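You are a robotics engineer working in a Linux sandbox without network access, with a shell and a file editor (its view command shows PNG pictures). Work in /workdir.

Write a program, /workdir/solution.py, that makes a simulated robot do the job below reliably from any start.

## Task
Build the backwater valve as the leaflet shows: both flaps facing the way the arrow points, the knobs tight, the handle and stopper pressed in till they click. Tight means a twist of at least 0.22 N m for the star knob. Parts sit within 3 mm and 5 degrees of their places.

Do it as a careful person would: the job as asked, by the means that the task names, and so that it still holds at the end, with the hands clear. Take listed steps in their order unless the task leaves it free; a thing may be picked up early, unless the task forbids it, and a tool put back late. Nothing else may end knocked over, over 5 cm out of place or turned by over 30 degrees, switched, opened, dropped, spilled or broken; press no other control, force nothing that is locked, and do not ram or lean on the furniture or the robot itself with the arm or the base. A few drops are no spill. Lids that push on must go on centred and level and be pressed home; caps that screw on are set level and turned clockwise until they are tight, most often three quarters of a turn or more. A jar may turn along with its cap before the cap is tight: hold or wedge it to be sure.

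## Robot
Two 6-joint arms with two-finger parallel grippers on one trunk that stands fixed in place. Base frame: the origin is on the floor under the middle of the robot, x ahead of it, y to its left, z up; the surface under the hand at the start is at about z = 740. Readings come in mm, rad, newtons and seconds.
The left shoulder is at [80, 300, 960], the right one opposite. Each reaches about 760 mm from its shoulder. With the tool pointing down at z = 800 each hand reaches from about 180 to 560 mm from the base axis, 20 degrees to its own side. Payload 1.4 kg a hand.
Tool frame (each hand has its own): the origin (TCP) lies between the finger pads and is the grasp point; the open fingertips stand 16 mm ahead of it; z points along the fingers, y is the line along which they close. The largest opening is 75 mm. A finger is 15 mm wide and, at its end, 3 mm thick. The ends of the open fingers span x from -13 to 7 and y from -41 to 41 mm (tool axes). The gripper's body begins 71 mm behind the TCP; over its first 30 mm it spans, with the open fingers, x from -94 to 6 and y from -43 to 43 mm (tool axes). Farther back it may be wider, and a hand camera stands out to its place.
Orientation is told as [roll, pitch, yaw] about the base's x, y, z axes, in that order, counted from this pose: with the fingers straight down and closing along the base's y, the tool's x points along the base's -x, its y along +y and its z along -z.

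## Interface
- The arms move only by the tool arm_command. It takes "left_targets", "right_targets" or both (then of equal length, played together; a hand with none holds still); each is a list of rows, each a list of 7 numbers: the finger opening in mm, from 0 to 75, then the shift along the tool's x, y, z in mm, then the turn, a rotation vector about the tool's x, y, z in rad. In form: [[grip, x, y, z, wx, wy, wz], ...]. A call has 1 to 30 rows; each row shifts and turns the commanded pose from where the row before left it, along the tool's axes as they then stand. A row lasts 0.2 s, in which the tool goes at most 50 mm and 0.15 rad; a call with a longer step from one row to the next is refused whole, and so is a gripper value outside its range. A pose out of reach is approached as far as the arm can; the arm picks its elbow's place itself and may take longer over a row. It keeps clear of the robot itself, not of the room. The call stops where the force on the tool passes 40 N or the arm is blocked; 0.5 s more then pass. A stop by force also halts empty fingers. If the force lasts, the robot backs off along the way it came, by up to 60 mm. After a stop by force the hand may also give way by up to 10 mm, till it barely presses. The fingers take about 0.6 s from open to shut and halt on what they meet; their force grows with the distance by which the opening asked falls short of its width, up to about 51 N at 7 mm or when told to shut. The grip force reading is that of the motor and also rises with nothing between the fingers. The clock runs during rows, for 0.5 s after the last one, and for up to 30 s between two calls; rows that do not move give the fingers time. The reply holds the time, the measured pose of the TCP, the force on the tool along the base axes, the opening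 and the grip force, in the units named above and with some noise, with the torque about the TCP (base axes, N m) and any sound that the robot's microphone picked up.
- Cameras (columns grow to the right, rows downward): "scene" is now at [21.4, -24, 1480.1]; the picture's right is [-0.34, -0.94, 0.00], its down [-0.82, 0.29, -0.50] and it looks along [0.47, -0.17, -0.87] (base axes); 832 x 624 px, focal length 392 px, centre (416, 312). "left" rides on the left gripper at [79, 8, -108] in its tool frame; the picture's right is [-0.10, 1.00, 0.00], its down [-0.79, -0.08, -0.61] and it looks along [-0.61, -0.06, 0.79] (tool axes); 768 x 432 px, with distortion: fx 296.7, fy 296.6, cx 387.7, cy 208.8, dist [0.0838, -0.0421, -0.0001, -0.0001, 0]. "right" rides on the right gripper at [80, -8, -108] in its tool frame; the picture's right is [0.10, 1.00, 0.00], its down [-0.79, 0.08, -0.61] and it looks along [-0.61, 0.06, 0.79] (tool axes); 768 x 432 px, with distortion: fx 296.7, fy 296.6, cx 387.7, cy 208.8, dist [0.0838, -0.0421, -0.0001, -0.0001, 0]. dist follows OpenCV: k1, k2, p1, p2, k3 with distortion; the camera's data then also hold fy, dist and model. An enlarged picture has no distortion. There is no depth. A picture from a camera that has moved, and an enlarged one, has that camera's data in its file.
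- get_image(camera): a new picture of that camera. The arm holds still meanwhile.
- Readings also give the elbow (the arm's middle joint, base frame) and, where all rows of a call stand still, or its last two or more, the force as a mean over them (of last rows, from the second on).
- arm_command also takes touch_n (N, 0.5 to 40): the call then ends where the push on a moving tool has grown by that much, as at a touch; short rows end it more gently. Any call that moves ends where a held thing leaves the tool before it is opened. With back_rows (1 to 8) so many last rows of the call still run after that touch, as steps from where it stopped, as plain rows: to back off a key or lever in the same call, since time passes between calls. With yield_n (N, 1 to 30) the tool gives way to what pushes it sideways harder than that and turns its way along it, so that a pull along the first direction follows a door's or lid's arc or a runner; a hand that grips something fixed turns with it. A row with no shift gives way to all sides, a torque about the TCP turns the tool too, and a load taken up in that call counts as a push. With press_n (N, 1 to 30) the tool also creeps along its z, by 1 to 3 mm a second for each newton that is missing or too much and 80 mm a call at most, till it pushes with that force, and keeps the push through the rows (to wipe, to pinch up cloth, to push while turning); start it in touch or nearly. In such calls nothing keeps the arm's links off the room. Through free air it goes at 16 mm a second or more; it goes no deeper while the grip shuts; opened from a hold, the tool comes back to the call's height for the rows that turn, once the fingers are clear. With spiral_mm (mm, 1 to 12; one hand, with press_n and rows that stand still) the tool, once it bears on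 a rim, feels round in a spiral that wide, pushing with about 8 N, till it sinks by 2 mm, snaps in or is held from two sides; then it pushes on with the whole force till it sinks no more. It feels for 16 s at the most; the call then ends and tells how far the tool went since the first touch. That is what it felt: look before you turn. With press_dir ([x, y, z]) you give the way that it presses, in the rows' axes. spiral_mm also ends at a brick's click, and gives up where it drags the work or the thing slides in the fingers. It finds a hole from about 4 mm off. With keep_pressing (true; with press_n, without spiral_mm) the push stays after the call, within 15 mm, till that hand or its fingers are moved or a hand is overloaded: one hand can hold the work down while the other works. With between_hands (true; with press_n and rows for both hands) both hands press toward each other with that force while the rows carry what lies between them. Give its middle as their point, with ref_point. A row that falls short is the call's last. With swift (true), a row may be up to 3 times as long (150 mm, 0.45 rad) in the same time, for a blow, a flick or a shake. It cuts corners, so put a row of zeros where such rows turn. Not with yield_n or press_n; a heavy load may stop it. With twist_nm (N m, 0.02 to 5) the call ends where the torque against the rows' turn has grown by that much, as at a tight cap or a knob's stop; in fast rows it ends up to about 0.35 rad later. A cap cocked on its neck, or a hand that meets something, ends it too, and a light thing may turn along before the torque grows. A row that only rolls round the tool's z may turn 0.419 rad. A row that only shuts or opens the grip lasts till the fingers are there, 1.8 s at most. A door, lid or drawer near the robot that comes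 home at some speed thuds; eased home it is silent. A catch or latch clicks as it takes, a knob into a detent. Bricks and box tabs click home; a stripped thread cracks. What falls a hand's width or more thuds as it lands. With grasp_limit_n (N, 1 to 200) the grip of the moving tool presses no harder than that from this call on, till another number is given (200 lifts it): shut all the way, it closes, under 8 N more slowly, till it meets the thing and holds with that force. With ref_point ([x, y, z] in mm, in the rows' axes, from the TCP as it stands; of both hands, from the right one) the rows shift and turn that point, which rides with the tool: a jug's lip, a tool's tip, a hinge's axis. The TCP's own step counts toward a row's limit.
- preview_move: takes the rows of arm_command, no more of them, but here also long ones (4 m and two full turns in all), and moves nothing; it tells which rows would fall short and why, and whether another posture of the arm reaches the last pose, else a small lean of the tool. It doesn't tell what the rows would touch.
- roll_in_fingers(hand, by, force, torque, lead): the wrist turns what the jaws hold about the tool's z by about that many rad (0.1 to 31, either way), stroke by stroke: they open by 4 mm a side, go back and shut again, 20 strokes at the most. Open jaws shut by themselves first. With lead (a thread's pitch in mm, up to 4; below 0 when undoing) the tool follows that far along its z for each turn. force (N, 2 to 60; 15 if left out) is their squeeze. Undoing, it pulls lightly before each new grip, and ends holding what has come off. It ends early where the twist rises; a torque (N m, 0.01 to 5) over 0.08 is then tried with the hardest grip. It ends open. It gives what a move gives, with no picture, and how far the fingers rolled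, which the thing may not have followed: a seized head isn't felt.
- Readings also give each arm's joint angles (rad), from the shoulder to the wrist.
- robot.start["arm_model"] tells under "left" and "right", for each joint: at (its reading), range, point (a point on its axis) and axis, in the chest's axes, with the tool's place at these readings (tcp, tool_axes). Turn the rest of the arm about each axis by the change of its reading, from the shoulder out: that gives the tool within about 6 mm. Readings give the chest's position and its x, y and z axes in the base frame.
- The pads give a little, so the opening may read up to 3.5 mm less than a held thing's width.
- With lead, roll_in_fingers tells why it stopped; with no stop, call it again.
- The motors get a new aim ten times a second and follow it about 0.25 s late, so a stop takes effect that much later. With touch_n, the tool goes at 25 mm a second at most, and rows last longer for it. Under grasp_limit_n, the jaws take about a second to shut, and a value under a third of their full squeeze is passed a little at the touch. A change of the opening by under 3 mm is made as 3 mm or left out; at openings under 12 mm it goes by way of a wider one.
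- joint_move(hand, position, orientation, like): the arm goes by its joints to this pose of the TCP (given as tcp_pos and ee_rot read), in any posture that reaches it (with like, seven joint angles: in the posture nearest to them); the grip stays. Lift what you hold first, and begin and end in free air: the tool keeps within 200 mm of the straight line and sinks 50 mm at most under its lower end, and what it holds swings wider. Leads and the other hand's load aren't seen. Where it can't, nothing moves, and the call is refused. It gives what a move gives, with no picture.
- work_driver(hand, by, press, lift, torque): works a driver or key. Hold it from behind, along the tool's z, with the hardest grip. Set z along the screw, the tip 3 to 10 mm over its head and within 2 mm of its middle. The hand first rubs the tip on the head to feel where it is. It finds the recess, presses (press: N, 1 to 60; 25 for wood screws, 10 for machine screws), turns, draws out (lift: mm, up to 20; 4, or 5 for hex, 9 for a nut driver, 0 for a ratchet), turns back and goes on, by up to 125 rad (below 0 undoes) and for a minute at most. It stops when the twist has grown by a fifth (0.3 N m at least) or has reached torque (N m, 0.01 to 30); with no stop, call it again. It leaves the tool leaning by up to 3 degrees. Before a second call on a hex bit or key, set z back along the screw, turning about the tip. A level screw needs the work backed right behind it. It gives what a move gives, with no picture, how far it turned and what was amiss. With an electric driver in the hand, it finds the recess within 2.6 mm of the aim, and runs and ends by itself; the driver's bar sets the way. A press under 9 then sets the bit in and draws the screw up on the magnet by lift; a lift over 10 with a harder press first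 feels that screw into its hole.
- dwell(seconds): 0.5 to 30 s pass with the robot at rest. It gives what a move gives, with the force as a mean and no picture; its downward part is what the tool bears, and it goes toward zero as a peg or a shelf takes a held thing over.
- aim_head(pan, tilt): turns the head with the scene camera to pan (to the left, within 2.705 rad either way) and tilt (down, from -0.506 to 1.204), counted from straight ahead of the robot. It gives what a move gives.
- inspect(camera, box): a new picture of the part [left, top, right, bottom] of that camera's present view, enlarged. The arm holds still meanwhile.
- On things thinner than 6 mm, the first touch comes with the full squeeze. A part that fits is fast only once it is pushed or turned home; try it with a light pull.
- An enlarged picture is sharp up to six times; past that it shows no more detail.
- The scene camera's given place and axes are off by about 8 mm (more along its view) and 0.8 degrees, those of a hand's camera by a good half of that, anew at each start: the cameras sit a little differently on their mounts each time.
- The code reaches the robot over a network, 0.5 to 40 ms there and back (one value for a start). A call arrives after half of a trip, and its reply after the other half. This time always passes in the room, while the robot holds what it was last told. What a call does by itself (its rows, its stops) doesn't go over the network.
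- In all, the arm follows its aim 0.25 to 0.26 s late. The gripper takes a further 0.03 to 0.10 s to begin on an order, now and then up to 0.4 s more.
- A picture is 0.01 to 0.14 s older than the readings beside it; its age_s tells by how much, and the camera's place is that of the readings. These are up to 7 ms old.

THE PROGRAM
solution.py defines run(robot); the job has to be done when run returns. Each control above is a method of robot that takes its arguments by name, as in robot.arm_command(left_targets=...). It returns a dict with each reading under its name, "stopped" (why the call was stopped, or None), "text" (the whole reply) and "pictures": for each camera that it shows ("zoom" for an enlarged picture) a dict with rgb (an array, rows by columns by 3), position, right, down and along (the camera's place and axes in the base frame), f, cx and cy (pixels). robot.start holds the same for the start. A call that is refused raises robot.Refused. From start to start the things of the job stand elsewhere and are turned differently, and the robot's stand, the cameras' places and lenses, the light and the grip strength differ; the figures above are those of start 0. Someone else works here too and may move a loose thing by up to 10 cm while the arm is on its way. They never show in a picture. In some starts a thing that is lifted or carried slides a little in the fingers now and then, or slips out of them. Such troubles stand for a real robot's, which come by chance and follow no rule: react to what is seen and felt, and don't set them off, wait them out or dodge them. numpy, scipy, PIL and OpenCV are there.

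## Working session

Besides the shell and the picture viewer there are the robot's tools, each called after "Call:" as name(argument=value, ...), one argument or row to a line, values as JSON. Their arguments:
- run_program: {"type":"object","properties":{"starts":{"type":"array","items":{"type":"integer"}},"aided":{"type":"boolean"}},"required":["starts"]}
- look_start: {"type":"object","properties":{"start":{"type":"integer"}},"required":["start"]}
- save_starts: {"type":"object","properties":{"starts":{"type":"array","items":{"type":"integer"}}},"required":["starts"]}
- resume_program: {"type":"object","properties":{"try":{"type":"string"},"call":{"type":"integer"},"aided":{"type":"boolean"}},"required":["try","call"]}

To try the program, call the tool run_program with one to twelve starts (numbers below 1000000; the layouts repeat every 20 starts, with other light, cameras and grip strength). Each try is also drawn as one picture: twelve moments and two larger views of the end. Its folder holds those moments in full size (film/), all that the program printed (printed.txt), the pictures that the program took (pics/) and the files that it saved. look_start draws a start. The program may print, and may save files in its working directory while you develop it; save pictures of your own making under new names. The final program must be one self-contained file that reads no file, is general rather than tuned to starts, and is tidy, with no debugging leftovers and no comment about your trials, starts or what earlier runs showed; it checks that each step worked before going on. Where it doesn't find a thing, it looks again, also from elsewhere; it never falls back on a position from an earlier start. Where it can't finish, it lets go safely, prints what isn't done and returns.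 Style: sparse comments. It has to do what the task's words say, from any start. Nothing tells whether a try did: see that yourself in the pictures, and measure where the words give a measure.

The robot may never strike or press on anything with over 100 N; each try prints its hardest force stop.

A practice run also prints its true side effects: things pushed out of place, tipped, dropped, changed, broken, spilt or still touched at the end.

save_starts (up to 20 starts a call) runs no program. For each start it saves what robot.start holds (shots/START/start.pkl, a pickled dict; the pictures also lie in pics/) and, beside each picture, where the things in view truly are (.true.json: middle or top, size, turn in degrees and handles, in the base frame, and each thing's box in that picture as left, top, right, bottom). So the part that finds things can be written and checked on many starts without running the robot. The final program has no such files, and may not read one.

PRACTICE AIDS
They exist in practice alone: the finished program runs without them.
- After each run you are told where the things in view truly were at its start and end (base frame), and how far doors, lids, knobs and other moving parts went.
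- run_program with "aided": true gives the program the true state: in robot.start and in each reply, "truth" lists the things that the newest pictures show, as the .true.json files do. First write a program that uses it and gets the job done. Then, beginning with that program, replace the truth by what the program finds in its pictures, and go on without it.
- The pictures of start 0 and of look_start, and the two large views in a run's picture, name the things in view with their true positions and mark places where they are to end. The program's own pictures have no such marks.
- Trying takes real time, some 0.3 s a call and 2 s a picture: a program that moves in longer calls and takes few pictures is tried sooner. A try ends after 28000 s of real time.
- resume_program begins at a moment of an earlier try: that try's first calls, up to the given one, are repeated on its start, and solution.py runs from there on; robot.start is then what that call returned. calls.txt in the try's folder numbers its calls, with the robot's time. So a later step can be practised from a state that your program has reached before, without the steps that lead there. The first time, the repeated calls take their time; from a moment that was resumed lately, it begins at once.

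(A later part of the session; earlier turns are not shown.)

```bash
cd /workdir; cat src/act.py
```

```text
# ---------------------------------------------------------------- handling things

ARM_SLOP, GRASP_SLOP = stiffness((2, 2, 2, 0.006, 0.006, 0.006)), vec(2.5, 0.6, 2.5, 0.012, 0.06, 0.012)
ALONG_PADS = vec(1, 0, 1, 0, 1, 0)
HEAD_SURE = stiffness((0.3, 0.3, 0.3, 0.001, 0.001, 0.001))
RUB, DRAG = 2.5, 60.0  # N, mm
IN_HAND = (5, 5, 5, 0.02, 0.02, 0.02)


def in_series(*infos):
    """The information that is left when the errors of several measurements add up."""
    return np.linalg.inv(sum(np.linalg.inv(info + stiffness((100, 100, 100, 1, 1, 1))) for info in infos))


def sideways_doubt(info, points, centre):
    """How far (mm, one sigma) these points may be off sideways."""
    J = np.array([np.r_[axis, np.cross(p - centre, axis)] for p in points for axis in np.eye(3)[:2]])
    return math.sqrt(((J @ np.linalg.inv(info)) * J).sum(1).max())


def grasp_slop(arm, scale=1.0):
    spread, axis = np.linalg.inv(stiffness(GRASP_SLOP * (1 + (scale - 1) * ALONG_PADS), arm.place()[:3, :3])), arm.held.T[:3, 2]
    spread[3:, 3:] += kind_of(arm.held.shape).spin ** 2 * np.outer(axis, axis)
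    return np.linalg.inv(spread)


def between_pads(arm, grasp):
    """The nearest grasp that lies flat between the pads."""
    ideal = inv(arm.hold.T)
    return twisted(ideal, twist_between(ideal, grasp, TIPS) * ALONG_PADS, TIPS)


def upper_points(thing):
    """Points on the thing's upper side, the middle first."""
    points = apply(thing.T, thing.shape.cloud)
    for x, y, _ in np.r_[[points.mean(0)], spread_out(0.8 * points + 0.2 * points.mean(0), 8)]:
        column = np.array([(x, y, z) for z in np.arange(points[:, 2].max(), TABLE, -1)])
        yield from column[thing.shape.distance(apply(inv(thing.T), column)) < 0][:1]


def edge_on(thing, view):
    return thing.shape is GATE and abs(unit(thing.middle() - view.T[:3, 3]) @ thing.T[:3, 0]) < 0.25


class Hands(Bench):
    def __init__(self, robot):
        super().__init__(robot)
        self.valve, self.built = BODY, ["body"]

    def holder(self, thing):
        return next((arm for arm in self.arms if arm.held is thing), None)

    # ---- measuring

    def spot(self, arm, thing, loose):
        """Fits a thing that this hand does not hold in its view; returns its pose if it is there."""
        view = arm.look(thing.corners(), 14).without(thing.name)
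        fit = find_edges(thing.shape, thing.T, [view], loose)
        if fit.support > 0.4 and coloured(SORTS[thing.name], fit.T, view, 0.3):
            return fit.T

    def pinpoint(self, arm, thing):
        """Corrects the pose of a loose thing from close by; one that is gone is looked for round there."""
        T = self.spot(arm, thing, thing.play)
        if T is None:
            del self.things[thing.name]
            self.scan(arm)
            raise Trouble(f"the {thing.name} is not where it should be")
        thing.T = T @ pose(R=rz(-yaw_of(inv(thing.T) @ T))) if thing.shape is STOPPER else T

    def regard(self, arm, view=None):
        """Finds how the held thing sits in the fingers; returns how sure that is."""
        thing, tool = arm.held, arm.place()
        if edge_on(thing, arm.sight()):
            return grasp_slop(arm)
        view = (view or arm.look(thing.corners(), 15)).without(thing.name)
        fits = [find_edges(thing.shape, tool @ arm.taken, [view], grasp_slop(arm, scale), apply(tool, TIPS)) for scale in (1, 3)]
        slid = fits[1].support > max(fits[0].support + 0.08, 0.5) and fits[1].count > max(60, 0.9 * fits[0].count * (fits[0].support > 0.5))
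        fit = fits[slid]
        seen, arm.askew = fit.support > 0.4 and fit.count > 30, fit.support < 0.4 and fit.count > 60
        if arm.askew:
            self.check_swing(arm, arm)
            raise Trouble(f"the {thing.name} does not sit right in the fingers")
        if seen:
            thing.T, arm.grasp = fit.T, inv(tool) @ fit.T
            arm.taken = between_pads(arm, arm.grasp) if slid else arm.taken
        return fit.info * seen + grasp_slop(arm)

    def set_by_valve(self, arm, view, centre):
        """Corrects an arm, and its view, by how the valve shows; returns how sure that is."""
        prior = ARM_SLOP if arm.sure is None else arm.sure
        fit = find_edges(self.valve, self.body.T, [view.without(*self.built)], prior, centre)
        if fit.support < 0.45:
            return prior
        change = self.body.T @ inv(fit.T)
        view.T, arm.local = change @ view.T, change @ arm.local
        return fit.info + ARM_SLOP

    def gauge(self, arm, lead, watcher):
        """Finds where the held thing truly is against the valve; lead is its points that matter."""
        thing, centre = arm.held, apply(arm.place(), TIPS)
        points = apply(thing.T, lead)
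        focus = np.r_[thing.corners(), points - 20 * UP]
        view = arm.look(focus, 45)
        in_hand, at_valve = self.regard(arm, view), self.set_by_valve(arm, view, centre)
        found = T = arm.place() @ arm.grasp
        info, unseen = in_series(in_hand, at_valve), edge_on(thing, arm.sight())
        for camera in filter(None, (watcher, self.head)):
            gain = in_series(camera.sight().without(thing.name).information(thing.shape, T, centre), HEAD_SURE)
            gain = gain * (not edge_on(thing, camera.sight()))
            if camera is watcher or sideways_doubt(info + gain, points, centre) < sideways_doubt(info, points, centre) - 0.06:
                view, sure = camera.look(focus, 50), HEAD_SURE
                if camera is watcher:
                    sure = watcher.sure = self.set_by_valve(watcher, view, centre)
                view = view.without(thing.name)
                fit = find_edges(thing.shape, found, [view], in_series(info, sure) / 2, centre, spacing=4)
                if camera is watcher and unseen:
                    slid = find_edges(thing.shape, found, [view], in_series(info, sure, grasp_slop(arm, 3)), centre, spacing=4)
                    fit = slid if slid.support > fit.support + 0.08 else fit
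                    if fit.support < 0.42:
                        self.check_swing(arm, watcher)
                if fit.support > 0.4:
                    found, info = fit.T, info + in_series(fit.info, sure)
        slid_by = np.linalg.solve(in_hand, in_series(in_hand, at_valve) @ twist_between(T, found, centre))
        arm.grasp = inv(arm.place()) @ twisted(T, slid_by, centre)
        arm.taken = between_pads(arm, arm.grasp)
        arm.grasp = arm.taken if unseen else arm.grasp
        thing.T, arm.local = found, found @ inv(arm.place() @ arm.grasp) @ arm.local

    def check_swing(self, arm, watcher):
        """Looks whether the held thing has swung round between the pads."""
        thing, tool, centre = arm.held, arm.place(), apply(arm.place(), TIPS)
        view = watcher.look(centre, 190).without(thing.name)
        starts = [turned(tool @ arm.grasp, rot(a * tool[:3, 1]), centre) for a in angles(-120, 120, 15)]
        fits = [find_edges(thing.shape, T, [view], in_series(grasp_slop(arm, 2), ARM_SLOP), centre, spacing=4) for T in starts]
        fit = max(fits, key=lambda fit: fit.support * (fit.count > 60))
        if fit.support > 0.5 and gap(fit.T, thing.T)[1] > 0.15:
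            arm.grasp = arm.taken = between_pads(arm, inv(tool) @ fit.T)
            thing.T, arm.askew = tool @ arm.grasp, False
            raise Trouble(f"the {thing.name} has swung in the fingers")

    def post_watcher(self, arm, poses, lead):
        """Sends the free hand to where its camera best adds to this one's view of the held thing."""
        watcher, thing, centre = self.other(arm), arm.held, apply(arm.place(), TIPS)

        def information(view, known=0):
            return in_series(view.without(thing.name).information(thing.shape, thing.T, centre) * (not edge_on(thing, view)) + known,
                             view.without(*self.built).information(self.valve, self.body.T, centre) + ARM_SLOP)

        def doubt(q):
            return sideways_doubt(known + information(watcher.sight(watcher.place(q) @ watcher.mount)), thing.corners(), centre)

        known = information(arm.sight(), grasp_slop(arm))
        obstacles = self.obstacles(watcher) + [b for P in poses for b in arm.bodies(arm.joints_for(P @ inv(arm.grasp))[0], OPEN)]
        for q in sorted(self.near_views(watcher, apply(poses[1], lead).mean(0), 180, 0.1, obstacles, 45, 40), key=doubt)[:3]:
            with contextlib.suppress(Trouble):
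                watcher.travel(q, 40)
                return watcher

    # ---- taking and laying

    def reach_to(self, arm, T, speed):
        start = arm.place()
        stop = arm.glide(T, speed, touch_n=14)
        if gap(arm.place(), T)[0] > 3.5 if stop else arm.settle(T, 1.2) > 6:
            arm.aim = arm.read
            arm.glide(start)
            raise Trouble(f"the {arm.name} hand met something")

    def clasp(self, arm, thing, grip):
        arm.fingers(0)
        if not (arm.opening > 8 if grip.cost == ANYHOW else -4.5 < arm.opening - grip.width < 3):
            arm.fingers(grip.opening)
            raise Trouble(f"the {thing.name} was not gripped")
        arm.held, arm.hold, arm.askew, thing.view = thing, grip._replace(width=arm.opening + 0.5), False, None
        arm.grasp = arm.taken = between_pads(arm, inv(arm.place()) @ thing.T)

    def unhand(self, arm, spare=None):
        thing, arm.held = arm.held, None
        arm.fingers(arm.hold.width + (spare or kind_of(thing.shape).spare))

    def draw_back(self, arm):
        arm.aim = arm.read
        arm.glide(shifted(arm.place(), 50 * arm.way_out(arm.place(), self.obstacles())[0]))

    def grab(self, thing, arm, grip):
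        """Closes the hand on a thing where it is; tells whether it was still near enough to the plan for that."""
        planned = thing.T
        thing.missed.append((arm, grip))
        self.other(arm).retire()
        arm.fingers(grip.opening)
        way, _ = arm.way_out(planned @ grip.T, self.obstacles(), grip.opening)
        arm.travel(shifted(planned @ grip.T, BACK_OFF * way))
        for by in (25, 0):
            self.pinpoint(arm, thing)
            T = thing.T
            moved = gap(planned @ grip.T, T @ grip.T)[0] > 12
            if moved or arm.joints_for(T @ grip.T)[1] < 0:
                thing.missed *= not moved
                return False
            grazing = apply(T @ grip.T, arm.shape().cloud)[:, 2].min() < TABLE + 2.5
            self.reach_to(arm, shifted(T @ grip.T, by * way - 2.5 * grazing * UP), 60 if by else 25)
        self.clasp(arm, thing, grip)
        thing.missed.clear()
        return True

    def take(self, thing, arm, grip):
        if self.grab(thing, arm, grip):
            thing.home = thing.T if thing.home is None else thing.home
            way, _ = arm.way_out(arm.place(), self.obstacles())
            T = shifted(arm.place(), lift_off(arm, thing, arm.place(), way, self.obstacles())[0])
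            for _ in range(8):
                if arm.glide(T, 50):
                    raise Trouble(f"the {thing.name} does not come free")
                if thing.play is ON_BENCH or self.resting_gap(apply(thing.T, thing.shape.cloud)) > 12 or arm.room_at(shifted(T, 20 * UP), []) < 0:
                    break
                T = shifted(T, 20 * UP)
            arm.settle(T, 4, tries=2)
            self.regard(arm)

    def lay(self, arm, P):
        thing = arm.held
        arm.travel(shifted(P, kind_of(thing.shape).lift * UP) @ inv(arm.grasp))
        self.regard(arm)
        arm.glide(shifted(P, 8 * UP) @ inv(arm.grasp), 40, touch_n=14)
        arm.glide(shifted(P, -3 * UP) @ inv(arm.grasp), 12, touch_n=6)
        self.unhand(arm)
        thing.T, thing.play = P, ON_BENCH
        self.draw_back(arm)
        self.pinpoint(arm, thing)

    def free_spots(self, arm):
        """Tool poses that have the held thing a little over the bare bench, each with how awkward a place that is."""
        (bench, half), obstacles, load = self.top, self.obstacles(arm), arm.load()
        for u in self.rng.uniform(-1, 1, (8000, 4)):
            T = pose(apply(bench, (*(u[:2] * half), 0)), tool_axes(math.pi * u[2], 0.5 + 0.5 * u[3]))
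            T = shifted(T, (TABLE + 30 - apply(T, load)[:, 2].min()) * UP)
            points = apply(T, load) - 25 * UP
            if self.margin(points).min() > (-20 if arm.askew else 70) and arm.joints_for(T)[1] > 0.1 and arm.room_at(T, obstacles, None, load) > 12:
                room = min(shape.clearance(apply(inv(P), points)) for shape, P in obstacles)
                under = np.r_[[points.mean(0)], points] * (1, 1, 0) + (TABLE + 90) * UP
                far, hazard = math.dist(under[0, :2], arm.kin.base[:2]), self.hazard(under)
                yield 3 * (hazard[0] + hazard.mean()) + abs(far - 380) / 100 - min(room, 60) / 30, T

    def set_down(self, arm):
        """Lets go of the held thing on a free spot of the bench, where it has to be found anew."""
        name, spots = arm.held.name, list(self.free_spots(arm))
        arm.askew = arm.askew and bool(spots)
        _, T = min(spots or self.free_spots(arm), key=lambda spot: spot[0], default=(0, None))
        if T is None:
            raise Trouble(f"no room to set the {name} down")
        arm.travel(T)
        arm.glide(shifted(T, (TABLE + 20 - T[2, 3] if arm.askew else -34) * UP), 15, touch_n=6)
        self.unhand(arm, 25)
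        del self.things[name]
        self.draw_back(arm)

    def pressing_pose(self, thing, tops, ways):
        """An arm and a pose for pressing with shut fingers on one of the points and going one of the ways, and those two."""
        obstacles = self.obstacles(without=[thing])
        axes = [tool_axes(yaw, lean) for yaw, lean in itertools.product(angles(0, 345, 15), angles(-5, 55, 5))]
        tips = [vec(math.copysign(4, -R[2, 0]), 0, 15.5) for R in axes]
        for way, top in itertools.product(ways, tops):
            options, poses = [], np.array([pose(top - R @ tip, R) for R, tip in zip(axes, tips)])
            for arm in self.arms:
                margins = np.array([arm.margins(shifted(poses, shift)) for shift in (0 * UP, 45 * UP, way)])
                for k in np.flatnonzero(margins.min(0) > 0.08):
                    wrist_load = np.linalg.norm(arm.kin.levers(arm.joints_for(poses[k])[0], tips[k])[3:, 2])
                    options.append((wrist_load / 60 + strain(margins[0, k]), arm, poses[k]))
            for _, arm, T in sorted(options, key=lambda option: option[0]):
                if all(arm.room_at(shifted(T, shift - 3 * UP), obstacles, 0) > 2 for shift in (0, way, way / 2, 48 * UP)):
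                    return arm, T, top, way
        raise Trouble(f"no way found to press on the {thing.name}")

    def cost_to_take(self, thing, shift, obstacles):
        planner = Planner(self, Thing(thing.name, thing.shape, shifted(thing.T, shift)), [])
        planner.obstacles = obstacles
        return planner.first_hold()[0]

    def drag(self, thing):
        """Draws a thing a little way under the shut fingertips, towards where it can be taken."""
        obstacles, points = self.obstacles(without=[thing]), apply(thing.T, thing.shape.cloud)

        def cost(way):
            rooms = np.array([[min(shape.clearance(apply(inv(T), P)), 0) for shape, T in obstacles] for P in (points, points + way)])
            clash = np.abs(np.diff(rooms, axis=0).clip(max=0)).sum()
            return min(self.cost_to_take(thing, way, obstacles), 12) + clash + 3 * self.hazard(points + way).mean()

        ways = sorted((DRAG * rz(a)[:, 0] for a in angles(0, 340, 20)), key=cost)[:7]
        arm, T, top, way = self.pressing_pose(thing, list(upper_points(thing)), ways)
        self.other(arm).retire()
        arm.fingers(0)
        arm.travel(shifted(T, 45 * UP))
        seen = self.spot(arm, thing, thing.play)
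        T = T if seen is None else shifted(T, (seen @ inv(thing.T) @ np.r_[top, 1])[:3] - top)
        del self.things[thing.name]
        arm.glide(shifted(T, 8 * UP), 30, touch_n=10)
        pushes = [(0, k / 4) for k in range(4)] + [(share, 1) for share in np.linspace(0, 1, 16)]
        arm.send([arm.aim_for(shifted(T, share * way), part * (4 * unit(way) - 9 * UP), top + share * way) for share, part in pushes])
        arm.glide(arm.place(), 60)
        arm.glide(shifted(arm.place(), 45 * UP), 60)

    def move_aside(self, thing):
        """Gets a thing, in whatever way it can, to where there is more room."""
        if not self.holder(thing):
            cost, arm, grip = Planner(self, thing, [], grips_anyhow(thing)).first_hold()
            if np.isfinite(cost):
                self.take(thing, arm, grip)
            else:
                self.drag(thing)
        if self.holder(thing):
            self.set_down(self.holder(thing))

    def hand_over(self, giver, P, taker, grip):
        thing = giver.held
        taker.retire()
        giver.travel(P @ inv(giver.grasp))
        self.regard(giver)
        taker.fingers(grip.opening)
        taker.travel(backed(thing.T @ grip.T, 60, 0))
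        try:
            for by in (25, 0):
                T = self.spot(taker, thing, IN_HAND)
                if T is not None:
                    taker.local = thing.T @ inv(T) @ taker.local
                elif by:
                    raise Trouble(f"the {taker.name} hand's camera does not make out the {thing.name}")
                self.reach_to(taker, backed(thing.T @ grip.T, by, 0), 60 if by else 25)
            self.clasp(taker, thing, grip)
        except Trouble:
            taker.glide(backed(taker.place(), 45, 0), 50)
            raise
        self.unhand(giver, 20)
        giver.glide(backed(giver.place(), 60, 0))
        giver.retire()
        self.regard(taker)

    def bring(self, thing, goals):
        """Gets the thing into a hold from which it can reach a goal; returns the arm and that goal's poses."""
        for _ in range(10):
            try:
                (what, *step), arm = Planner(self, thing, goals).solve()[0], self.holder(thing)
            except NoWay:
                self.move_aside(thing)
                raise
            if what == "put":
                return arm, step[0]
            if what == "take":
                self.take(thing, *step)
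            elif what == "lay":
                self.lay(arm, *step)
            else:
                self.hand_over(arm, *step)
        raise Trouble(f"no good hold on the {thing.name}")

    # ---- putting in

    def line_up(self, arm, P, lead, watcher):
        for _ in range(3):
            arm.glide(P @ inv(arm.grasp), 40)
            arm.settle(P @ inv(arm.grasp), 1.0, apply(arm.grasp, lead), 3)
            before = apply(arm.held.T, lead)
            self.gauge(arm, lead, watcher)
            if np.abs(apply(arm.held.T, lead) - before)[:, :2].max() < 0.7:
                break
        arm.settle(P @ inv(arm.grasp), 0.6, apply(arm.grasp, lead), 8)

    def work_in(self, arm, P, force):
        """Bears on the held thing where it has come to rest, and rubs it round in a spiral so that it can slip in."""
        P = shifted(P, (arm.held.T - P)[2, 3] * UP)
        ways = [rz(k * math.pi / 4)[:, 0] * share for k, share in enumerate(np.r_[0, np.linspace(0, 1, 17), [1] * 6, 0.5, 0])]
        aims = [arm.aim_for(shifted(P, way) @ inv(arm.grasp), force * (0.9 * way - UP), P[:3, 3]) for way in ways]
        arm.send(aims + aims[-1:])

    def lower(self, arm, end, short):
        """Takes the held thing down to the end in growing steps, working it past what it catches on."""
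        step, stuck, worked = 6.0, 0, 0
        for _ in range(25):
            high = (arm.held.T - end)[2, 3]
            to = max(high - step, 0)
            arm.glide(shifted(end, to * UP) @ inv(arm.grasp), 20, touch_n=14)
            step, high = 1.6 * step, (arm.held.T - end)[2, 3]
            if high - to > 3.2 and high > short:
                if stuck == 3 or worked == 4:
                    break
                self.work_in(arm, end, RUB * (1 + stuck))
                step, stuck, worked = 6.0, (stuck + 1) * (high - (arm.held.T - end)[2, 3] < 2.5 + stuck), worked + 1
            elif to == 0 or high - to > 3.2:
                return True
        return False

    def put(self, thing, goals, lead, short):
        """Lowers the thing from a goal's first pose by way of the second to within short of the third, and holds on."""
        arm, poses = self.bring(thing, goals)
        self.other(arm).retire()
        arm.travel(poses[0] @ inv(arm.grasp))
        watcher = self.post_watcher(arm, poses, lead)
        self.gauge(arm, lead, watcher)
        for _ in range(4):
            self.line_up(arm, poses[1], lead, watcher)
            if self.lower(arm, poses[2], short):
                self.gauge(arm, lead, watcher)
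                off = apply(thing.T, lead) - apply(poses[2], lead)
                if np.linalg.norm(off[:, :2].mean(0)) < 5.5 and off[:, 2].max() < short + 2:
                    return arm, poses
            arm.glide(shifted(poses[1], 3 * UP) @ inv(arm.grasp), 30, touch_n=20)
        raise Trouble(f"the {thing.name} does not go in")

    def leave(self, arm):
        """Takes an open hand off the work, and both arms out of the way."""
        self.draw_back(arm)
        self.other(arm).retire()
        arm.retire()

    def clear_off(self, arm):
        """After a mishap: frees the hand from whatever it is close to, leaving what sticks fast, and parks the arm."""
        arm.aim = arm.read
        if not arm.held and arm.grip == 0:
            arm.fingers(arm.opening + 14)
        if arm.held:
            with contextlib.suppress(Trouble):
                self.regard(arm)
        for _ in range(5):
            if arm.room(arm.q, self.obstacles(arm), None, arm.load()) > 20:
                break
            start = arm.place()
            arm.glide(shifted(start, 25 * (UP if arm.held else arm.way_out(start, self.obstacles(arm))[0])), 40)
            if arm.held and (arm.place() - start)[2, 3] < 12 and arm.force[2] < -8:
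                arm.glide(start, 40)
                self.unhand(arm)
        if arm.held and arm.askew:
            self.set_down(arm)
        arm.retire()
```

```bash
cd /workdir; cat tmp/q6.py; cat tmp/ld.py; cat tmp/ev.sh; cat b.sh; grep -n "def hand_shape" -A32 src/hand.py; ls runs | tail -20
```

```text
exec(open('/workdir/tmp/ld.py').read())
import glob,re
for run in ('057_start215','036_start73','025_start15','032_start53','055_start115','048_start95','055_start113','055_start107'):
    states=sorted(glob.glob(f'/workdir/runs/{run}/state_*.pkl'),key=lambda p:int(p.split('_')[-1][:-4]))
    L=open(f'/workdir/runs/{run}/log.txt').read().splitlines()
    blocked={int(l.split()[0]) for l in L if "robot's body" in l}
    try: job=state(states[-1])
    except Exception as e: print(run,'no state'); continue
    print(run)
    for f in sorted(glob.glob(f'/workdir/runs/{run}/n*_spot_*.pkl')):
        n=int(f.split('/n')[-1][:4]); d=noted(f)
        arm=job.arms[0 if 'left' not in d['view'].blocks or 'left arm' not in d['view'].blocks else 1]
        T=d['view'].T@inv(arm.mount)
        nxt=next((l for l in L if int(l.split()[0] if l.split() and l.split()[0].isdigit() else 0)==n+1 and ' glide ' in l and ' 25 touch' in l),None)
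        if not nxt: continue
        at=np.array(re.search(r'\| at \[(.*?)\]',nxt).group(1).split(),float)
        T[:3,3]=apply(job.body.T,at); q,m=arm.joints_for(T)
        hand=apply(T,arm.shape(50).cloud); b=link_balls(arm.links(q))
        dh=STAND.distance(hand); db=STAND.distance(b[:,:3])-b[:,3]
        if min(dh.min(),db.min())<60 or n+1 in blocked:
            k=np.argmin(dh)
            print(' ',n,'BLOCK' if n+1 in blocked else 'ok   ',arm.name[0],'tcp',T[:3,3].round(0),'z',T[:3,2].round(2),'hand %.0f'%dh.min(),arm.shape(50).cloud[k].round(0),'links %.0f'%db.min(),b[np.argmin(db)].round(0),'q',q.round(2))
import os,sys;os.environ['MODS']='geo vis parts hand way arm sur plan act job'
exec(open('/workdir/dv.py').read());exec(open('/workdir/src/dev.py').read())
DEV['file']=open('/dev/null','w')
class R0: start=None; Refused=Exception
def state(path):
    c=restore(R0,path); DEV['cell']=None; return c
note=lambda *a,**k:None
#!/bin/bash
# ev.sh run [from to] [extra pattern]
awk -v a=${2:-0} -v b=${3:-99999} '$1>=a && $1<=b' /workdir/runs/$1/log.txt | grep -E "PLAN|TROUBLE|STEP|STOPPED|TEXT${4:+|$4}" | grep -v "as much as was asked" | sed -E 's/ +/ /g; s/ Tq \[[^]]*\]//; s/stopped in row [0-9]+ \([a-z]+ hand\): //; s/; the commanded pose.*//; s/ -> None//; s/ cpu [0-9.]+//' | cut -c1-${W:-190}
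#!/bin/bash
# dev build; optional extra file
/workdir/build.sh "geo vis parts hand way arm sur plan act job dev" $1
12:def hand_shape(hand, opening):
13-    """In tool axes; with no hand named, without the camera."""
14-    s = Shape()
15-    for side in (-1, 1):
16-        for levels in (FINGER_LEVELS[:3], FINGER_LEVELS[2:5], FINGER_LEVELS[4:]):
17-            s.hull([(x, side * (opening / 2 + y), z) for z, back, thick in levels for x in (back, 6.5) for y in (0, thick)])
18-    wide = max(opening / 2 + 27, 45)
19-    s.box(-94, 10, -wide, wide, -80, -60, False).box(-95, 12, -44.5, 44.5, -101, -80, False)
20-    s.solid(circle(-44, 0, 32, 12), -205, -100)
21-    underside = np.zeros((0, 3))
22-    if hand:
23-        y = CAMERA_SIDE[hand]
24-        camera = pose((89, y, -120), ry(-0.657))
25-        underside = apply(camera, list(itertools.product([13], (-9, -3, 3, 9), (-9, -3, 3, 9))))
26-        s.hull([(x, y + d, z + e) for x, z in ((-15, -135), (88, -121)) for d in (-7, 7) for e in (-7, 7)])
27-        s.hull(list(itertools.product((-13, 13), repeat=3)), camera)
28-    z = np.arange(16.0, -18, -3)
29-    back, thick = (np.interp(-z, [-level[0] for level in FINGER_LEVELS], [level[k] for level in FINGER_LEVELS]) for k in (1, 2))
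30-    rim = np.r_[np.c_[back, thick, z], np.c_[0 * z + 6.5, thick, z], [(x, 2.8, 16) for x in (-2, 1, 4)]]
31-    s.cloud = np.concatenate([s.cloud, underside] + [(rim * (1, k, 1) + (0, opening / 2, 0)) * (1, side, 1) for k in (0, 1) for side in (-1, 1)])
32-    return s
33-
34-
35-def finger_outline():
36-    """The open fingers' edges as the hand's own camera sees them."""
37-    s, half = Shape(), OPEN / 2
38-    for side in (-1, 1):
39-        inner = [(4.2, 15.5), (-7.5, 14), (-12.8, 8), (-19.5, 0), (-25.2, -10), (-31.8, -20), (-40.6, -34)]
40-        outer = [(3.9, 3.1, 15), (5.4, 3.3, 8), (5.9, 4.4, 0), (5.9, 6.1, -10), (7.9, 6.2, -17), (7.9, 10, -26), (7.9, 14.9, -38)]
41-        s.path([(x, side * half, z) for x, z in inner]).path([(x, side * (half + y), z) for x, y, z in outer])
42-        for _ in range(8):
43-            s.path([(4.2, side * (half + 0.6), 16), (4.2, side * (half + 2), 16)])
44-    s.corners.append(np.reshape(s.lines, (-1, 3)))
051_start211
051_start212
051_start213
052_start94
053_start94
054_start94
055_start100
055_start107
055_start113
055_start115
055_start97
055_start99
056_start214
056_start215
056_start216
056_start217
056_start218
056_start219
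057_start215
057_start219
```

```bash
cd /workdir; cat src/job.py
```

```text
# ---------------------------------------------------------------- the job

HOLES = np.array([(x, y, 0) for x, y in STUDS])
SHAFT, GATE_FOOT = np.array([(0, 0, 0), (0, 0, 12.0)]), np.array([(0, -62, 0), (0, 62, 0), (0, 0, 40.0)])
LID_LEVEL, KNOB_LEVEL, THREAD_START, PITCH = 3.0, 11.0, 18.0, 1.25
SQUARE, TRUE = rad(4.4), rad(2.6)  # how far a part may be turned on its seat, and the handle before it is pressed
SNUG, FIRM, TIGHT = 0.25, 0.36, 0.3  # N m: where the turning hand stops, first and second, and what a knob has to hold at rest
NUDGE = 0.08  # rad
STROKES = ((0.0, FIFTH), (0.7, FIFTH / 2))
# How a part may lie off its seat: along x, y and z (mm), and about them (rad).
GATE_PLAY, COVER_PLAY = vec(0.7, 0.7, 6, 0.02, 0.02, 0.01), vec(1.5, 1.5, 6, 0.02, 0.02, 0.01)
HANDLE_PLAY, ROUND_PLAY = vec(1.5, 1.5, 6, 0.007, 0.007, 0.05), vec(1.5, 1.5, 6, 0.007, 0.007, 0.3)
SLIDES_AT, RUN_UP = rad(4), 40.0  # a pushed part goes nearly square to what pushes it, which is set down so far (mm) behind its middle
PUSHES = (4, 10, 16, 22, 28, 34, 42)


def strokes(P, turn):
    return [P @ pose(R=rz(-a)) for a in np.linspace(0, turn, 9)]


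def leaned(T, by, axis):
    """A tool pose on a knob with its foot at axis, leaning so much more."""
    return turned(T, rot(-by * T[:3, 1]), axis + 19 * UP)


def turn_to(seat, T):
    """The least turn that brings the handle's bar in line."""
    return wrap(yaw_of(seat) - yaw_of(T), math.pi)


class Job(Hands):
    def __init__(self, robot):
        super().__init__(robot)
        self.done = []

    def at(self, x, y, z, turn=0.0):
        return self.body.T @ pose((x, y, z), rz(turn))

    def loose(self):
        return [name for name in SORTS if name in self.things and name not in self.done and not self.holder(self.things[name])]

    def near(self, thing, seat, high, wide=3.5):
        """Whether a thing that no hand holds is at its seat, or up to so far over it."""
        off = thing.T[:3, 3] - seat[:3, 3]
        return not self.holder(thing) and math.hypot(*off[:2]) < wide and -4 < off[2] < high and tilt_of(thing.T) < 0.15

    def valve_views(self, points):
        """Close views of these points on the valve: from the head, then from the hands."""
        yield self.head.look(points, 25)
        for arm in sorted(self.arms, key=lambda arm: math.dist(arm.kin.base, points[0])):
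            for q in [] if arm.held else self.near_views(arm, points.mean(0), 200, 0.6, self.obstacles(arm), 55, 2)[:1]:
                arm.travel(q, 50)
                view = arm.look(np.r_[points, self.at(0, 0, 0)[None, :3, 3]], 70)
                self.set_by_valve(arm, view, points.mean(0))
                arm.retire()
                yield view

    def examine(self, name, seat, play):
        """Looks for a part on or near its seat, and tells whether it sits right."""
        sort, is_round = SORTS[name], play is ROUND_PLAY
        corners, thing = np.concatenate(sort.shape.corners), self.things.pop(name, None) or Thing(name, sort.shape, seat)
        for view in (view.without(name) for view in self.valve_views(apply(seat, corners))):
            fit = find_edges(sort.shape, seat, [view], play, keep=5, spacing=3)
            if fit.support > 0.5 and coloured(sort, fit.T, view, 0.4):
                thing.T, self.things[name] = fit.T, thing
                right = pose(seat[:3, 3], rz(yaw_of(fit.T if is_round else seat)))
                off = thing.corners() - apply(right, corners)
                level = -5 < off[:, 2].min() and off[:, 2].max() < 2.6
                if level and np.linalg.norm(off[:, :2], axis=1).max() < 3 and gap(fit.T, right)[1] < SQUARE:
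                    if not is_round:
                        thing.T = fit_edges(sort.shape, fit.T, [view], play * (1, 1, 0.02, 0.05, 0.05, 1), 3, prior=right, spacing=3).T
                    return True
        return False

    def locate(self, name, seat=None, play=None):
        """Brings what is known of the bench up to date, and returns the part."""
        self.park()
        self.forget_views()
        if name not in self.things and seat is not None:
            self.examine(name, seat, play)
        self.scan(self.head, [other for other in self.loose() if self.things[other].T[2, 3] < TABLE + 80])
        self.search(NEEDED)
        if name not in self.things:
            raise Trouble(f"the {name} was not found")
        return self.things[name]

    def check(self, name, seat, play):
        if not self.examine(name, seat, play):
            raise Trouble(f"the {name} does not sit in its place")

    def model_valve(self):
        self.valve = Shape()
        for thing in map(self.things.get, self.built):
            self.valve.add(thing.shape, inv(self.body.T) @ thing.T)

    # ---- parts that no hand can get at

    def within_reach(self, thing, shift=0.0, most=3.5):
        """Whether the thing, shifted so, can be taken when the lid is on."""
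        obstacles = self.obstacles(without=[thing, *map(self.things.get, ("gasket", "lid"))])
        return self.cost_to_take(thing, shift, obstacles + [(LID, self.at(0, 0, LID_LEVEL))]) < most

    def free_along(self, points, way, obstacles, room):
        moved = np.concatenate([points + share * way for share in np.linspace(0, 1, int(np.linalg.norm(way) / 15) + 2)])
        return all(shape.clearance(apply(inv(T), moved), within=room + 1) > room for shape, T in obstacles)

    def pushes(self, thing):
        """Straight shifts towards where the thing can well be taken, each with how far off it still ends, with room for a next one."""
        obstacles, points, found = self.obstacles(without=[thing]), thing.corners(), []
        grid = vec(*itertools.product(range(-260, 261, 20), range(-260, 261, 20), [0]))
        grid = grid[(np.linalg.norm(grid, axis=1) < 262) & (self.margin(thing.middle() + grid) > 80)]
        good = [shift for shift in grid if self.free_along(points + shift, 0 * shift, obstacles, 10) and self.within_reach(thing, shift, 1.0)]

        def off(shift):
            """A way back towards the robot counts threefold, as it is the hard one."""
            ways = np.array(good) - shift
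            return np.sort(np.linalg.norm(ways, axis=1) - 2 * np.minimum(ways @ unit(thing.middle() * (1, 1, 0)), 0))[:7].mean()

        for way in (rz(a)[:, 0] for a in angles(0, 350, 10) if good):
            free = itertools.takewhile(lambda far: self.free_along(points, (far + 10) * way, obstacles, 6), range(30, 261, 15))
            offs = [off(0 * way)] + [off(far * way) for far in list(free)]
            found += [(offs[k], (15 + 15 * k) * way) for k in range(1, np.argmin(offs) + 1) if offs[k] < offs[0] - 15]
        return sorted((push for push in found if self.free_along(points + push[1], 0 * push[1], obstacles, 25)), key=lambda push: push[0])

    def sweeps(self, thing, gasket):
        """Goals that take the gasket, upright, down behind the thing, along and up again; past the fifth, poses only ask for room."""
        obstacles, foot = self.obstacles(without=[thing, gasket]), thing.middle() * (1, 1, 0) + (TABLE + 6) * UP
        for (off, push), slant, rise in itertools.product(self.pushes(thing), angles(-50, 50, 5), angles(60, 110, 10)):
            drift = slant - np.clip(slant, -SLIDES_AT, SLIDES_AT)
            way, facing, lift = rz(-drift) @ unit(push), rz(math.atan2(push[1], push[0]) + slant - drift), 50 * UP
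            run, end = (way * far / math.cos(slant) for far in (RUN_UP - 18, RUN_UP - 18 + push @ facing[:, 0]))
            edge = pose(foot - 18 * facing[:, 0] - run, facing @ ry(-rise)) @ pose((110, 0, 0))
            touched = [apply(inv(edge), P)[1] for P in (foot - run, foot + push - end)]
            for wide, aside in sorted((max(abs(y - aside) for y in touched), aside) for aside in range(-150, 151, 6)):
                points, back = apply(edge, GASKET.cloud + (0, aside, 0)), end - 20 * way
                legs = [(points, end, obstacles), (points, lift, obstacles + [(thing.shape, thing.T)]), (points + back, lift, obstacles)]
                if wide < 72 and all(self.free_along(*leg, 7) for leg in legs):
                    for P in (edge @ pose((0, aside, 0), rx(flip)) @ pose(-1.5 * UP) for flip in (0, math.pi)):
                        shifts = [lift, 0, end, back, back + lift, *(np.linspace(0 * end, end, 9) - 5 * UP)]
                        yield off / 8 + (slant / rad(35)) ** 2 + (wide / 70) ** 2, [shifted(P, shift) for shift in shifts]
                    break

    def fetch(self, name):
        """Pushes a part to where a hand can take it, with the gasket, which has the length for that; tells whether there was a way."""
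        thing, gasket = self.things[name], self.locate("gasket")
        goals = list(itertools.islice(self.sweeps(thing, gasket), 1600))
        if not goals:
            return False
        arm, poses = self.bring(gasket, goals)
        self.other(arm).retire()
        arm.travel(poses[0] @ inv(arm.grasp))
        view = arm.look()
        self.regard(arm, view)
        self.set_by_valve(arm, view, apply(arm.place(), TIPS))
        self.things.pop(name, None)
        for P in poses[:5]:
            if arm.glide(P @ inv(arm.grasp), 35):
                raise Trouble(f"the {arm.name} arm was stopped behind the {name}")
        self.regard(arm)
        self.locate(name)
        return True

    def fetch_all(self):
        for name in (*KNOBS, "handle", "stopper"):
            for _ in range(5):
                try:
                    if name not in self.things or self.within_reach(self.things[name]) or not self.fetch(name):
                        break
                except Trouble as why:
                    print(f"{why}; trying again")
                    self.recover()
                    self.locate("gasket")

    # ---- parts that are set in

    def set_in(self, name, seat, goals, lead, short, play):
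        thing = self.locate(name, seat, play)
        if not self.near(thing, seat, 2.5):
            arm, poses = self.put(thing, goals, lead, short)
            seat = shifted(poses[-1], (seat[2, 3] - poses[-1][2, 3]) * UP)
            self.unhand(arm)
            self.leave(arm)
        self.check(name, seat, play)

    def fit_gate(self, name, x):
        goals = [((end - FLOOR) / 40, [self.at(x, 0, z) for z in (22, 8, end)]) for end in np.arange(FLOOR, -85, 10.5)]
        self.set_in(name, self.at(x, 0, FLOOR), goals, GATE_FOOT, 25, GATE_PLAY)

    def fit_cover(self, name, level, release, turns):
        if name == "gasket":
            self.fetch_all()
        goals = [(0, [self.at(0, 0, z, a) for z in (42, STUD_TOP + 5, release)]) for a in turns]
        self.set_in(name, self.at(0, 0, level), goals, HOLES, 4, COVER_PLAY)
        self.built.append(name)
        self.model_valve()

    # ---- knobs

    def hold_in_place(self, thing, goals):
        """Grips a part on the valve so that the hand can take it through a goal's poses; returns the arm and those."""
        for _ in range(3):
            (_, arm, grip), (_, poses) = Planner(self, thing, goals).solve(direct=True)
            if self.grab(thing, arm, grip):
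                return arm, poses
        raise Trouble(f"no hold on the {thing.name}")

    def start_thread(self, arm, first, axis):
        """Turns the held knob a little under a light push, and pulls lightly to feel that the thread has it; returns the turn."""
        arm.send([arm.aim_for(turned(first, rz(-a), axis), -RUB * UP, axis) for a in np.linspace(0, 0.4, 6)], twist_nm=SNUG)
        turn = -rotvec(arm.place() @ inv(first))[2]
        T = turned(first, rz(-turn), axis)
        for by in (9, 15):
            arm.glide(shifted(T, by * UP), 30)
            if (arm.place() - T)[2, 3] < 0.62 * by:
                arm.glide(T, 30)
                arm.held = None
                return turn
        raise Trouble(f"the {arm.held.name} has not caught the thread")

    def fit_strokes(self, arm, T, axis, stroke):
        """How far behind this pose the strokes best begin, and with what change of lean, for reach and for room."""
        obstacles, opening = self.obstacles(arm), arm.hold.width + kind_of(KNOB).spare

        def cost(back, lean):
            margin = min(arm.joints_for(turned(leaned(T, lean, axis), rz(back - a), axis))[1] for a in (0, stroke))
            poses = [turned(leaned(T, lean + 0.035, axis), rz(back - a), axis) for a in np.linspace(0, stroke, 9)]
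            room = min(arm.room_at(P, obstacles, opening) for P in poses)
            return max(0.25 - margin, 0) + 0.03 * np.clip(4 - room, 0, 10) + 0.1 * abs(back) + 0.2 * abs(lean)

        return min(itertools.product(np.arange(-0.3, min(stroke - 0.42, 0.4), 0.06), (0, -0.05, -0.1, -0.15)), key=lambda x: cost(*x))

    def tighten(self, arm, knob, arc, at, stroke):
        """Nudges a knob that is down on until it twice holds enough twist, beyond what the open hand's friction shows."""
        opening, axis, ahead = arm.grip, knob.T[:3, 3], min(at + 0.25, stroke + NUDGE)

        def turn(start, end, **options):
            aims = [arm.aim_for(T) for T in arc(start, end, 0.05)]
            if arm.send(aims + aims[-1:] * 2, **options):
                raise Trouble(f"the {arm.name} hand is blocked at the {knob.name}")
            return arm.twist_about(axis)

        friction, twists = max(turn(at, ahead, twist_nm=FIRM), 0), [0.0]
        turn(ahead, at)
        while min(twists[-2:]) < TIGHT and len(twists) <= 10:
            if at + NUDGE / 2 > stroke:
                arm.fingers(opening)
                turn(at, at - FIFTH / 2)
                at -= FIFTH / 2
            if arm.grip:
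                arm.fingers(0)
            twists.append(turn(at, at + NUDGE) - friction)
            at, knob.T = at + NUDGE, turned(knob.T, rz(-NUDGE), axis)
        arm.fingers(opening)
        if min(twists[-2:]) < TIGHT:
            raise Trouble(f"the {knob.name} does not hold its twist")
        return min(twists[-2:])

    def screw(self, arm, stud, height, stroke):
        """Turns the held knob down stroke by stroke until it is tight, and opens the hand; returns the twist that it holds."""
        knob, width, across = arm.held, arm.hold.width, inv(arm.grasp)[:3, 1]
        T = self.at(*stud, height, yaw_of(inv(self.body.T) @ knob.T)) @ inv(arm.grasp)
        askew = (math.atan2(across[1], across[0]) + 0.1) % (FIFTH / 2) - 0.1
        axis, sunk, firm = self.at(*stud, height)[:3, 3], 0.0, 0
        back, lean = self.fit_strokes(arm, shifted(T, (KNOB_LEVEL - height) * UP), self.at(*stud, KNOB_LEVEL)[:3, 3], stroke)
        first, done = turned(T, rz(back), axis), back + self.start_thread(arm, T, axis)

        def arc(start, end, step):
            T = shifted(first, -min(sunk, height - KNOB_LEVEL) * UP)
            return [turned(T, rz(-a), axis) for a in np.linspace(start, end, int(abs(end - start) / step) + 2)[1:]]

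        for _ in range(round(20 * math.pi / stroke)):
            aims = [arm.aim_for(T) for T in arc(done, stroke, 0.05 if firm else 0.14)]
            stop = arm.send(aims + aims[-1:], twist_nm=FIRM if firm else SNUG)
            reached = -rotvec(arm.place() @ inv(first))[2]
            sunk += PITCH * (reached - done) / (2 * math.pi)
            knob.T = self.at(*stud, max(height - sunk, KNOB_LEVEL), yaw_of(inv(self.body.T) @ arm.place() @ arm.grasp))
            if stop and "torque" not in stop:
                raise Trouble(f"the {arm.name} arm was stopped at the {knob.name}: {stop}")
            arm.fingers(width + kind_of(KNOB).spare)
            if stop and firm:
                if height == THREAD_START and sunk < height - KNOB_LEVEL - 0.6:
                    raise Trouble(f"the {knob.name} sticks before it is down")
                return self.tighten(arm, knob, arc, reached, stroke)
            done, firm = (reached, 2) if stop else (askew, max(firm - 1, 0))
            if not stop:
                first = leaned(first, lean, axis)
                poses = arc(stroke, done, 0.14)
                arm.send([arm.aim_for(T) for T in poses + poses[-1:]])
                arm.settle(poses[-1], 2.0, tries=1)
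                arm.grasp, askew, lean = inv(poses[-1]) @ knob.T, 0.0, 0.0
            arm.fingers(0)
            if abs(arm.opening - width) > 4:
                del self.things[knob.name]
                raise Trouble(f"the {knob.name} is no longer on its stud")
        raise Trouble(f"the {knob.name} does not get tight")

    def fit_knob(self, name, stud):
        seat = self.at(*stud, KNOB_LEVEL)
        knob = self.locate(name, shifted(seat, 4 * UP), ROUND_PLAY)
        if self.near(knob, seat, 9, 6):
            arm, poses = self.hold_in_place(knob, [(cost, strokes(knob.T, stroke)) for cost, stroke in STROKES])
            height = min(knob.T[2, 3] - FLANGE, THREAD_START)
        else:
            goals = [(cost, [self.at(*stud, z, a) for z in (40, STUD_TOP + 4, THREAD_START)] + strokes(self.at(*stud, KNOB_LEVEL, a), stroke))
                     for a in angles(0, 348, 12) for cost, stroke in STROKES]
            (arm, poses), height = self.put(knob, goals, SHAFT, 6), THREAD_START
            self.work_in(arm, poses[2], RUB)
        twist = self.screw(arm, stud, height, gap(poses[-9], poses[-1])[1])
        self.leave(arm)
        self.check(name, pose(seat[:3, 3], knob.T[:3, :3]), ROUND_PLAY)
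        print(f"The {name} holds {twist:.2f} N m.")

    # ---- parts that click in

    def heard_click(self):
        return any(sound in self.heard for sound in ("click", "snap"))

    def press(self, thing, seat):
        """Pushes the part down with shut fingers, harder each time, until it clicks."""
        top = apply(seat, thing.shape.bounds[1] * UP)
        arm, T, *_ = self.pressing_pose(thing, [top], [0 * UP])
        high = max((thing.T - seat)[2, 3], 5) + 6
        self.other(arm).retire()
        arm.fingers(0)
        arm.travel(shifted(T, max(high + 12, 45) * UP))
        view = arm.look(thing.corners(), 90)
        self.set_by_valve(arm, view, top)
        fit = find_edges(thing.shape, thing.T, [view.without(thing.name)], HANDLE_PLAY * 1.5, spacing=3)
        if thing.shape is HANDLE and fit.support > 0.5 and abs(turn_to(seat, fit.T)) > TRUE:
            thing.T = pose(thing.T[:3, 3], fit.T[:3, :3])
            raise Trouble("the handle stands askew")
        arm.glide(shifted(T, high * UP), 40)
        arm.settle(shifted(T, high * UP), 1.0)
        arm.glide(T, 20, touch_n=12)
        for force in PUSHES:
            aim = arm.aim_for(T, -force * UP, top)
            if self.heard_click() or arm.send([blend(arm.aim, aim, share) for share in (0.25, 0.5, 0.75, 1, 1)]):
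                break
        arm.glide(T, 60)
        arm.glide(shifted(T, 45 * UP), 60)
        arm.retire()

    def straighten(self, handle, seat):
        right = turned(handle.T, rz(turn_to(seat, handle.T)), handle.T[:3, 3])
        arm, _ = self.hold_in_place(handle, [(0, [handle.T, right])])
        self.regard(arm)
        arm.glide(turned(arm.place(), rz(turn_to(seat, handle.T)), handle.T[:3, 3]), 30)
        self.unhand(arm)
        self.draw_back(arm)

    def fit_plug(self, name, x, depth, turns, play):
        boss = self.things["lid"].T @ pose((x, 0, BOSS_TOP))
        seat = shifted(boss, -depth * UP)
        thing = self.locate(name, seat, play)
        if not self.near(thing, seat, depth - 3, 6):
            self.heard = ""
            goals = [(0, [boss @ pose((0, 0, z), rz(a)) for z in (20, 4, 2 - depth)]) for a in turns]
            arm, _ = self.put(thing, goals, SHAFT, 0.4 * depth)
            self.unhand(arm)
            self.draw_back(arm)
            thing.T = pose((*seat[:2, 3], max(thing.T[2, 3], seat[2, 3] + 2)), rz(yaw_of(thing.T)))
        elif thing.shape is HANDLE and not self.heard_click() and abs(turn_to(seat, thing.T)) > TRUE:
            self.straighten(thing, seat)
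        if not self.heard_click():
            self.press(thing, seat)
        self.park()
        self.check(name, seat, play)
        if not self.heard_click():
            raise Trouble(f"the {name} did not click")

    # ---- the whole

    def steps(self):
        yield from ((name, self.fit_gate, x) for name, x in zip(GATES, SLOTS))
        yield "gasket", self.fit_cover, 0.0, 9.5, (0, math.pi)
        yield "lid", self.fit_cover, LID_LEVEL, LID_LEVEL, (0,)
        yield from ((name, self.fit_knob, stud) for name, stud in zip(KNOBS, STUDS))
        yield "handle", self.fit_plug, LOCK, 29.6, (0, math.pi), HANDLE_PLAY
        yield "stopper", self.fit_plug, TEST, 11.5, angles(0, 345, 15), ROUND_PLAY

    def recover(self):
        for arm in sorted(self.arms, key=lambda arm: bool(arm.held)) * 2:
            with contextlib.suppress(Trouble):
                self.clear_off(arm)

    def persist(self, step, *arguments, tries=12):
        for left in reversed(range(tries)):
            try:
                return step(*arguments)
            except Trouble as why:
                if not left:
                    raise
                print(f"{why}; trying again")
                self.recover()

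    def number_knobs(self):
        """The knob farthest behind the body goes on first, while no other is in the arm's way."""
        for name, knob in zip(KNOBS, sorted(map(self.things.get, KNOBS), key=lambda knob: -(inv(self.body.T) @ knob.T)[1, 3])):
            knob.name, self.things[name] = name, knob

    def build(self):
        self.persist(self.survey, tries=4)
        self.number_knobs()
        for name, step, *arguments in self.steps():
            self.before = self.head.look()
            self.persist(step, name, *arguments)
            self.done.append(name)

    def give_up(self):
        """Puts back what a hand holds, or failing that sets it down, and parks the arms."""
        self.recover()
        for thing in [arm.held for arm in self.arms if arm.held]:
            with contextlib.suppress(Trouble):
                self.lay(self.bring(thing, [(0, [shifted(thing.home, kind_of(thing.shape).lift * UP), thing.home])])[0], thing.home)
        for arm in self.arms:
            if arm.held:
                with contextlib.suppress(Trouble):
                    self.set_down(arm)
        self.recover()


def run(robot):
    job = Job(robot)
    try:
        job.build()
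        print("The valve is built.")
    except Trouble as why:
        print(f"Stopped: {why}. Not done: {', '.join(name for name, *_ in job.steps() if name not in job.done)}.")
        job.give_up()
```

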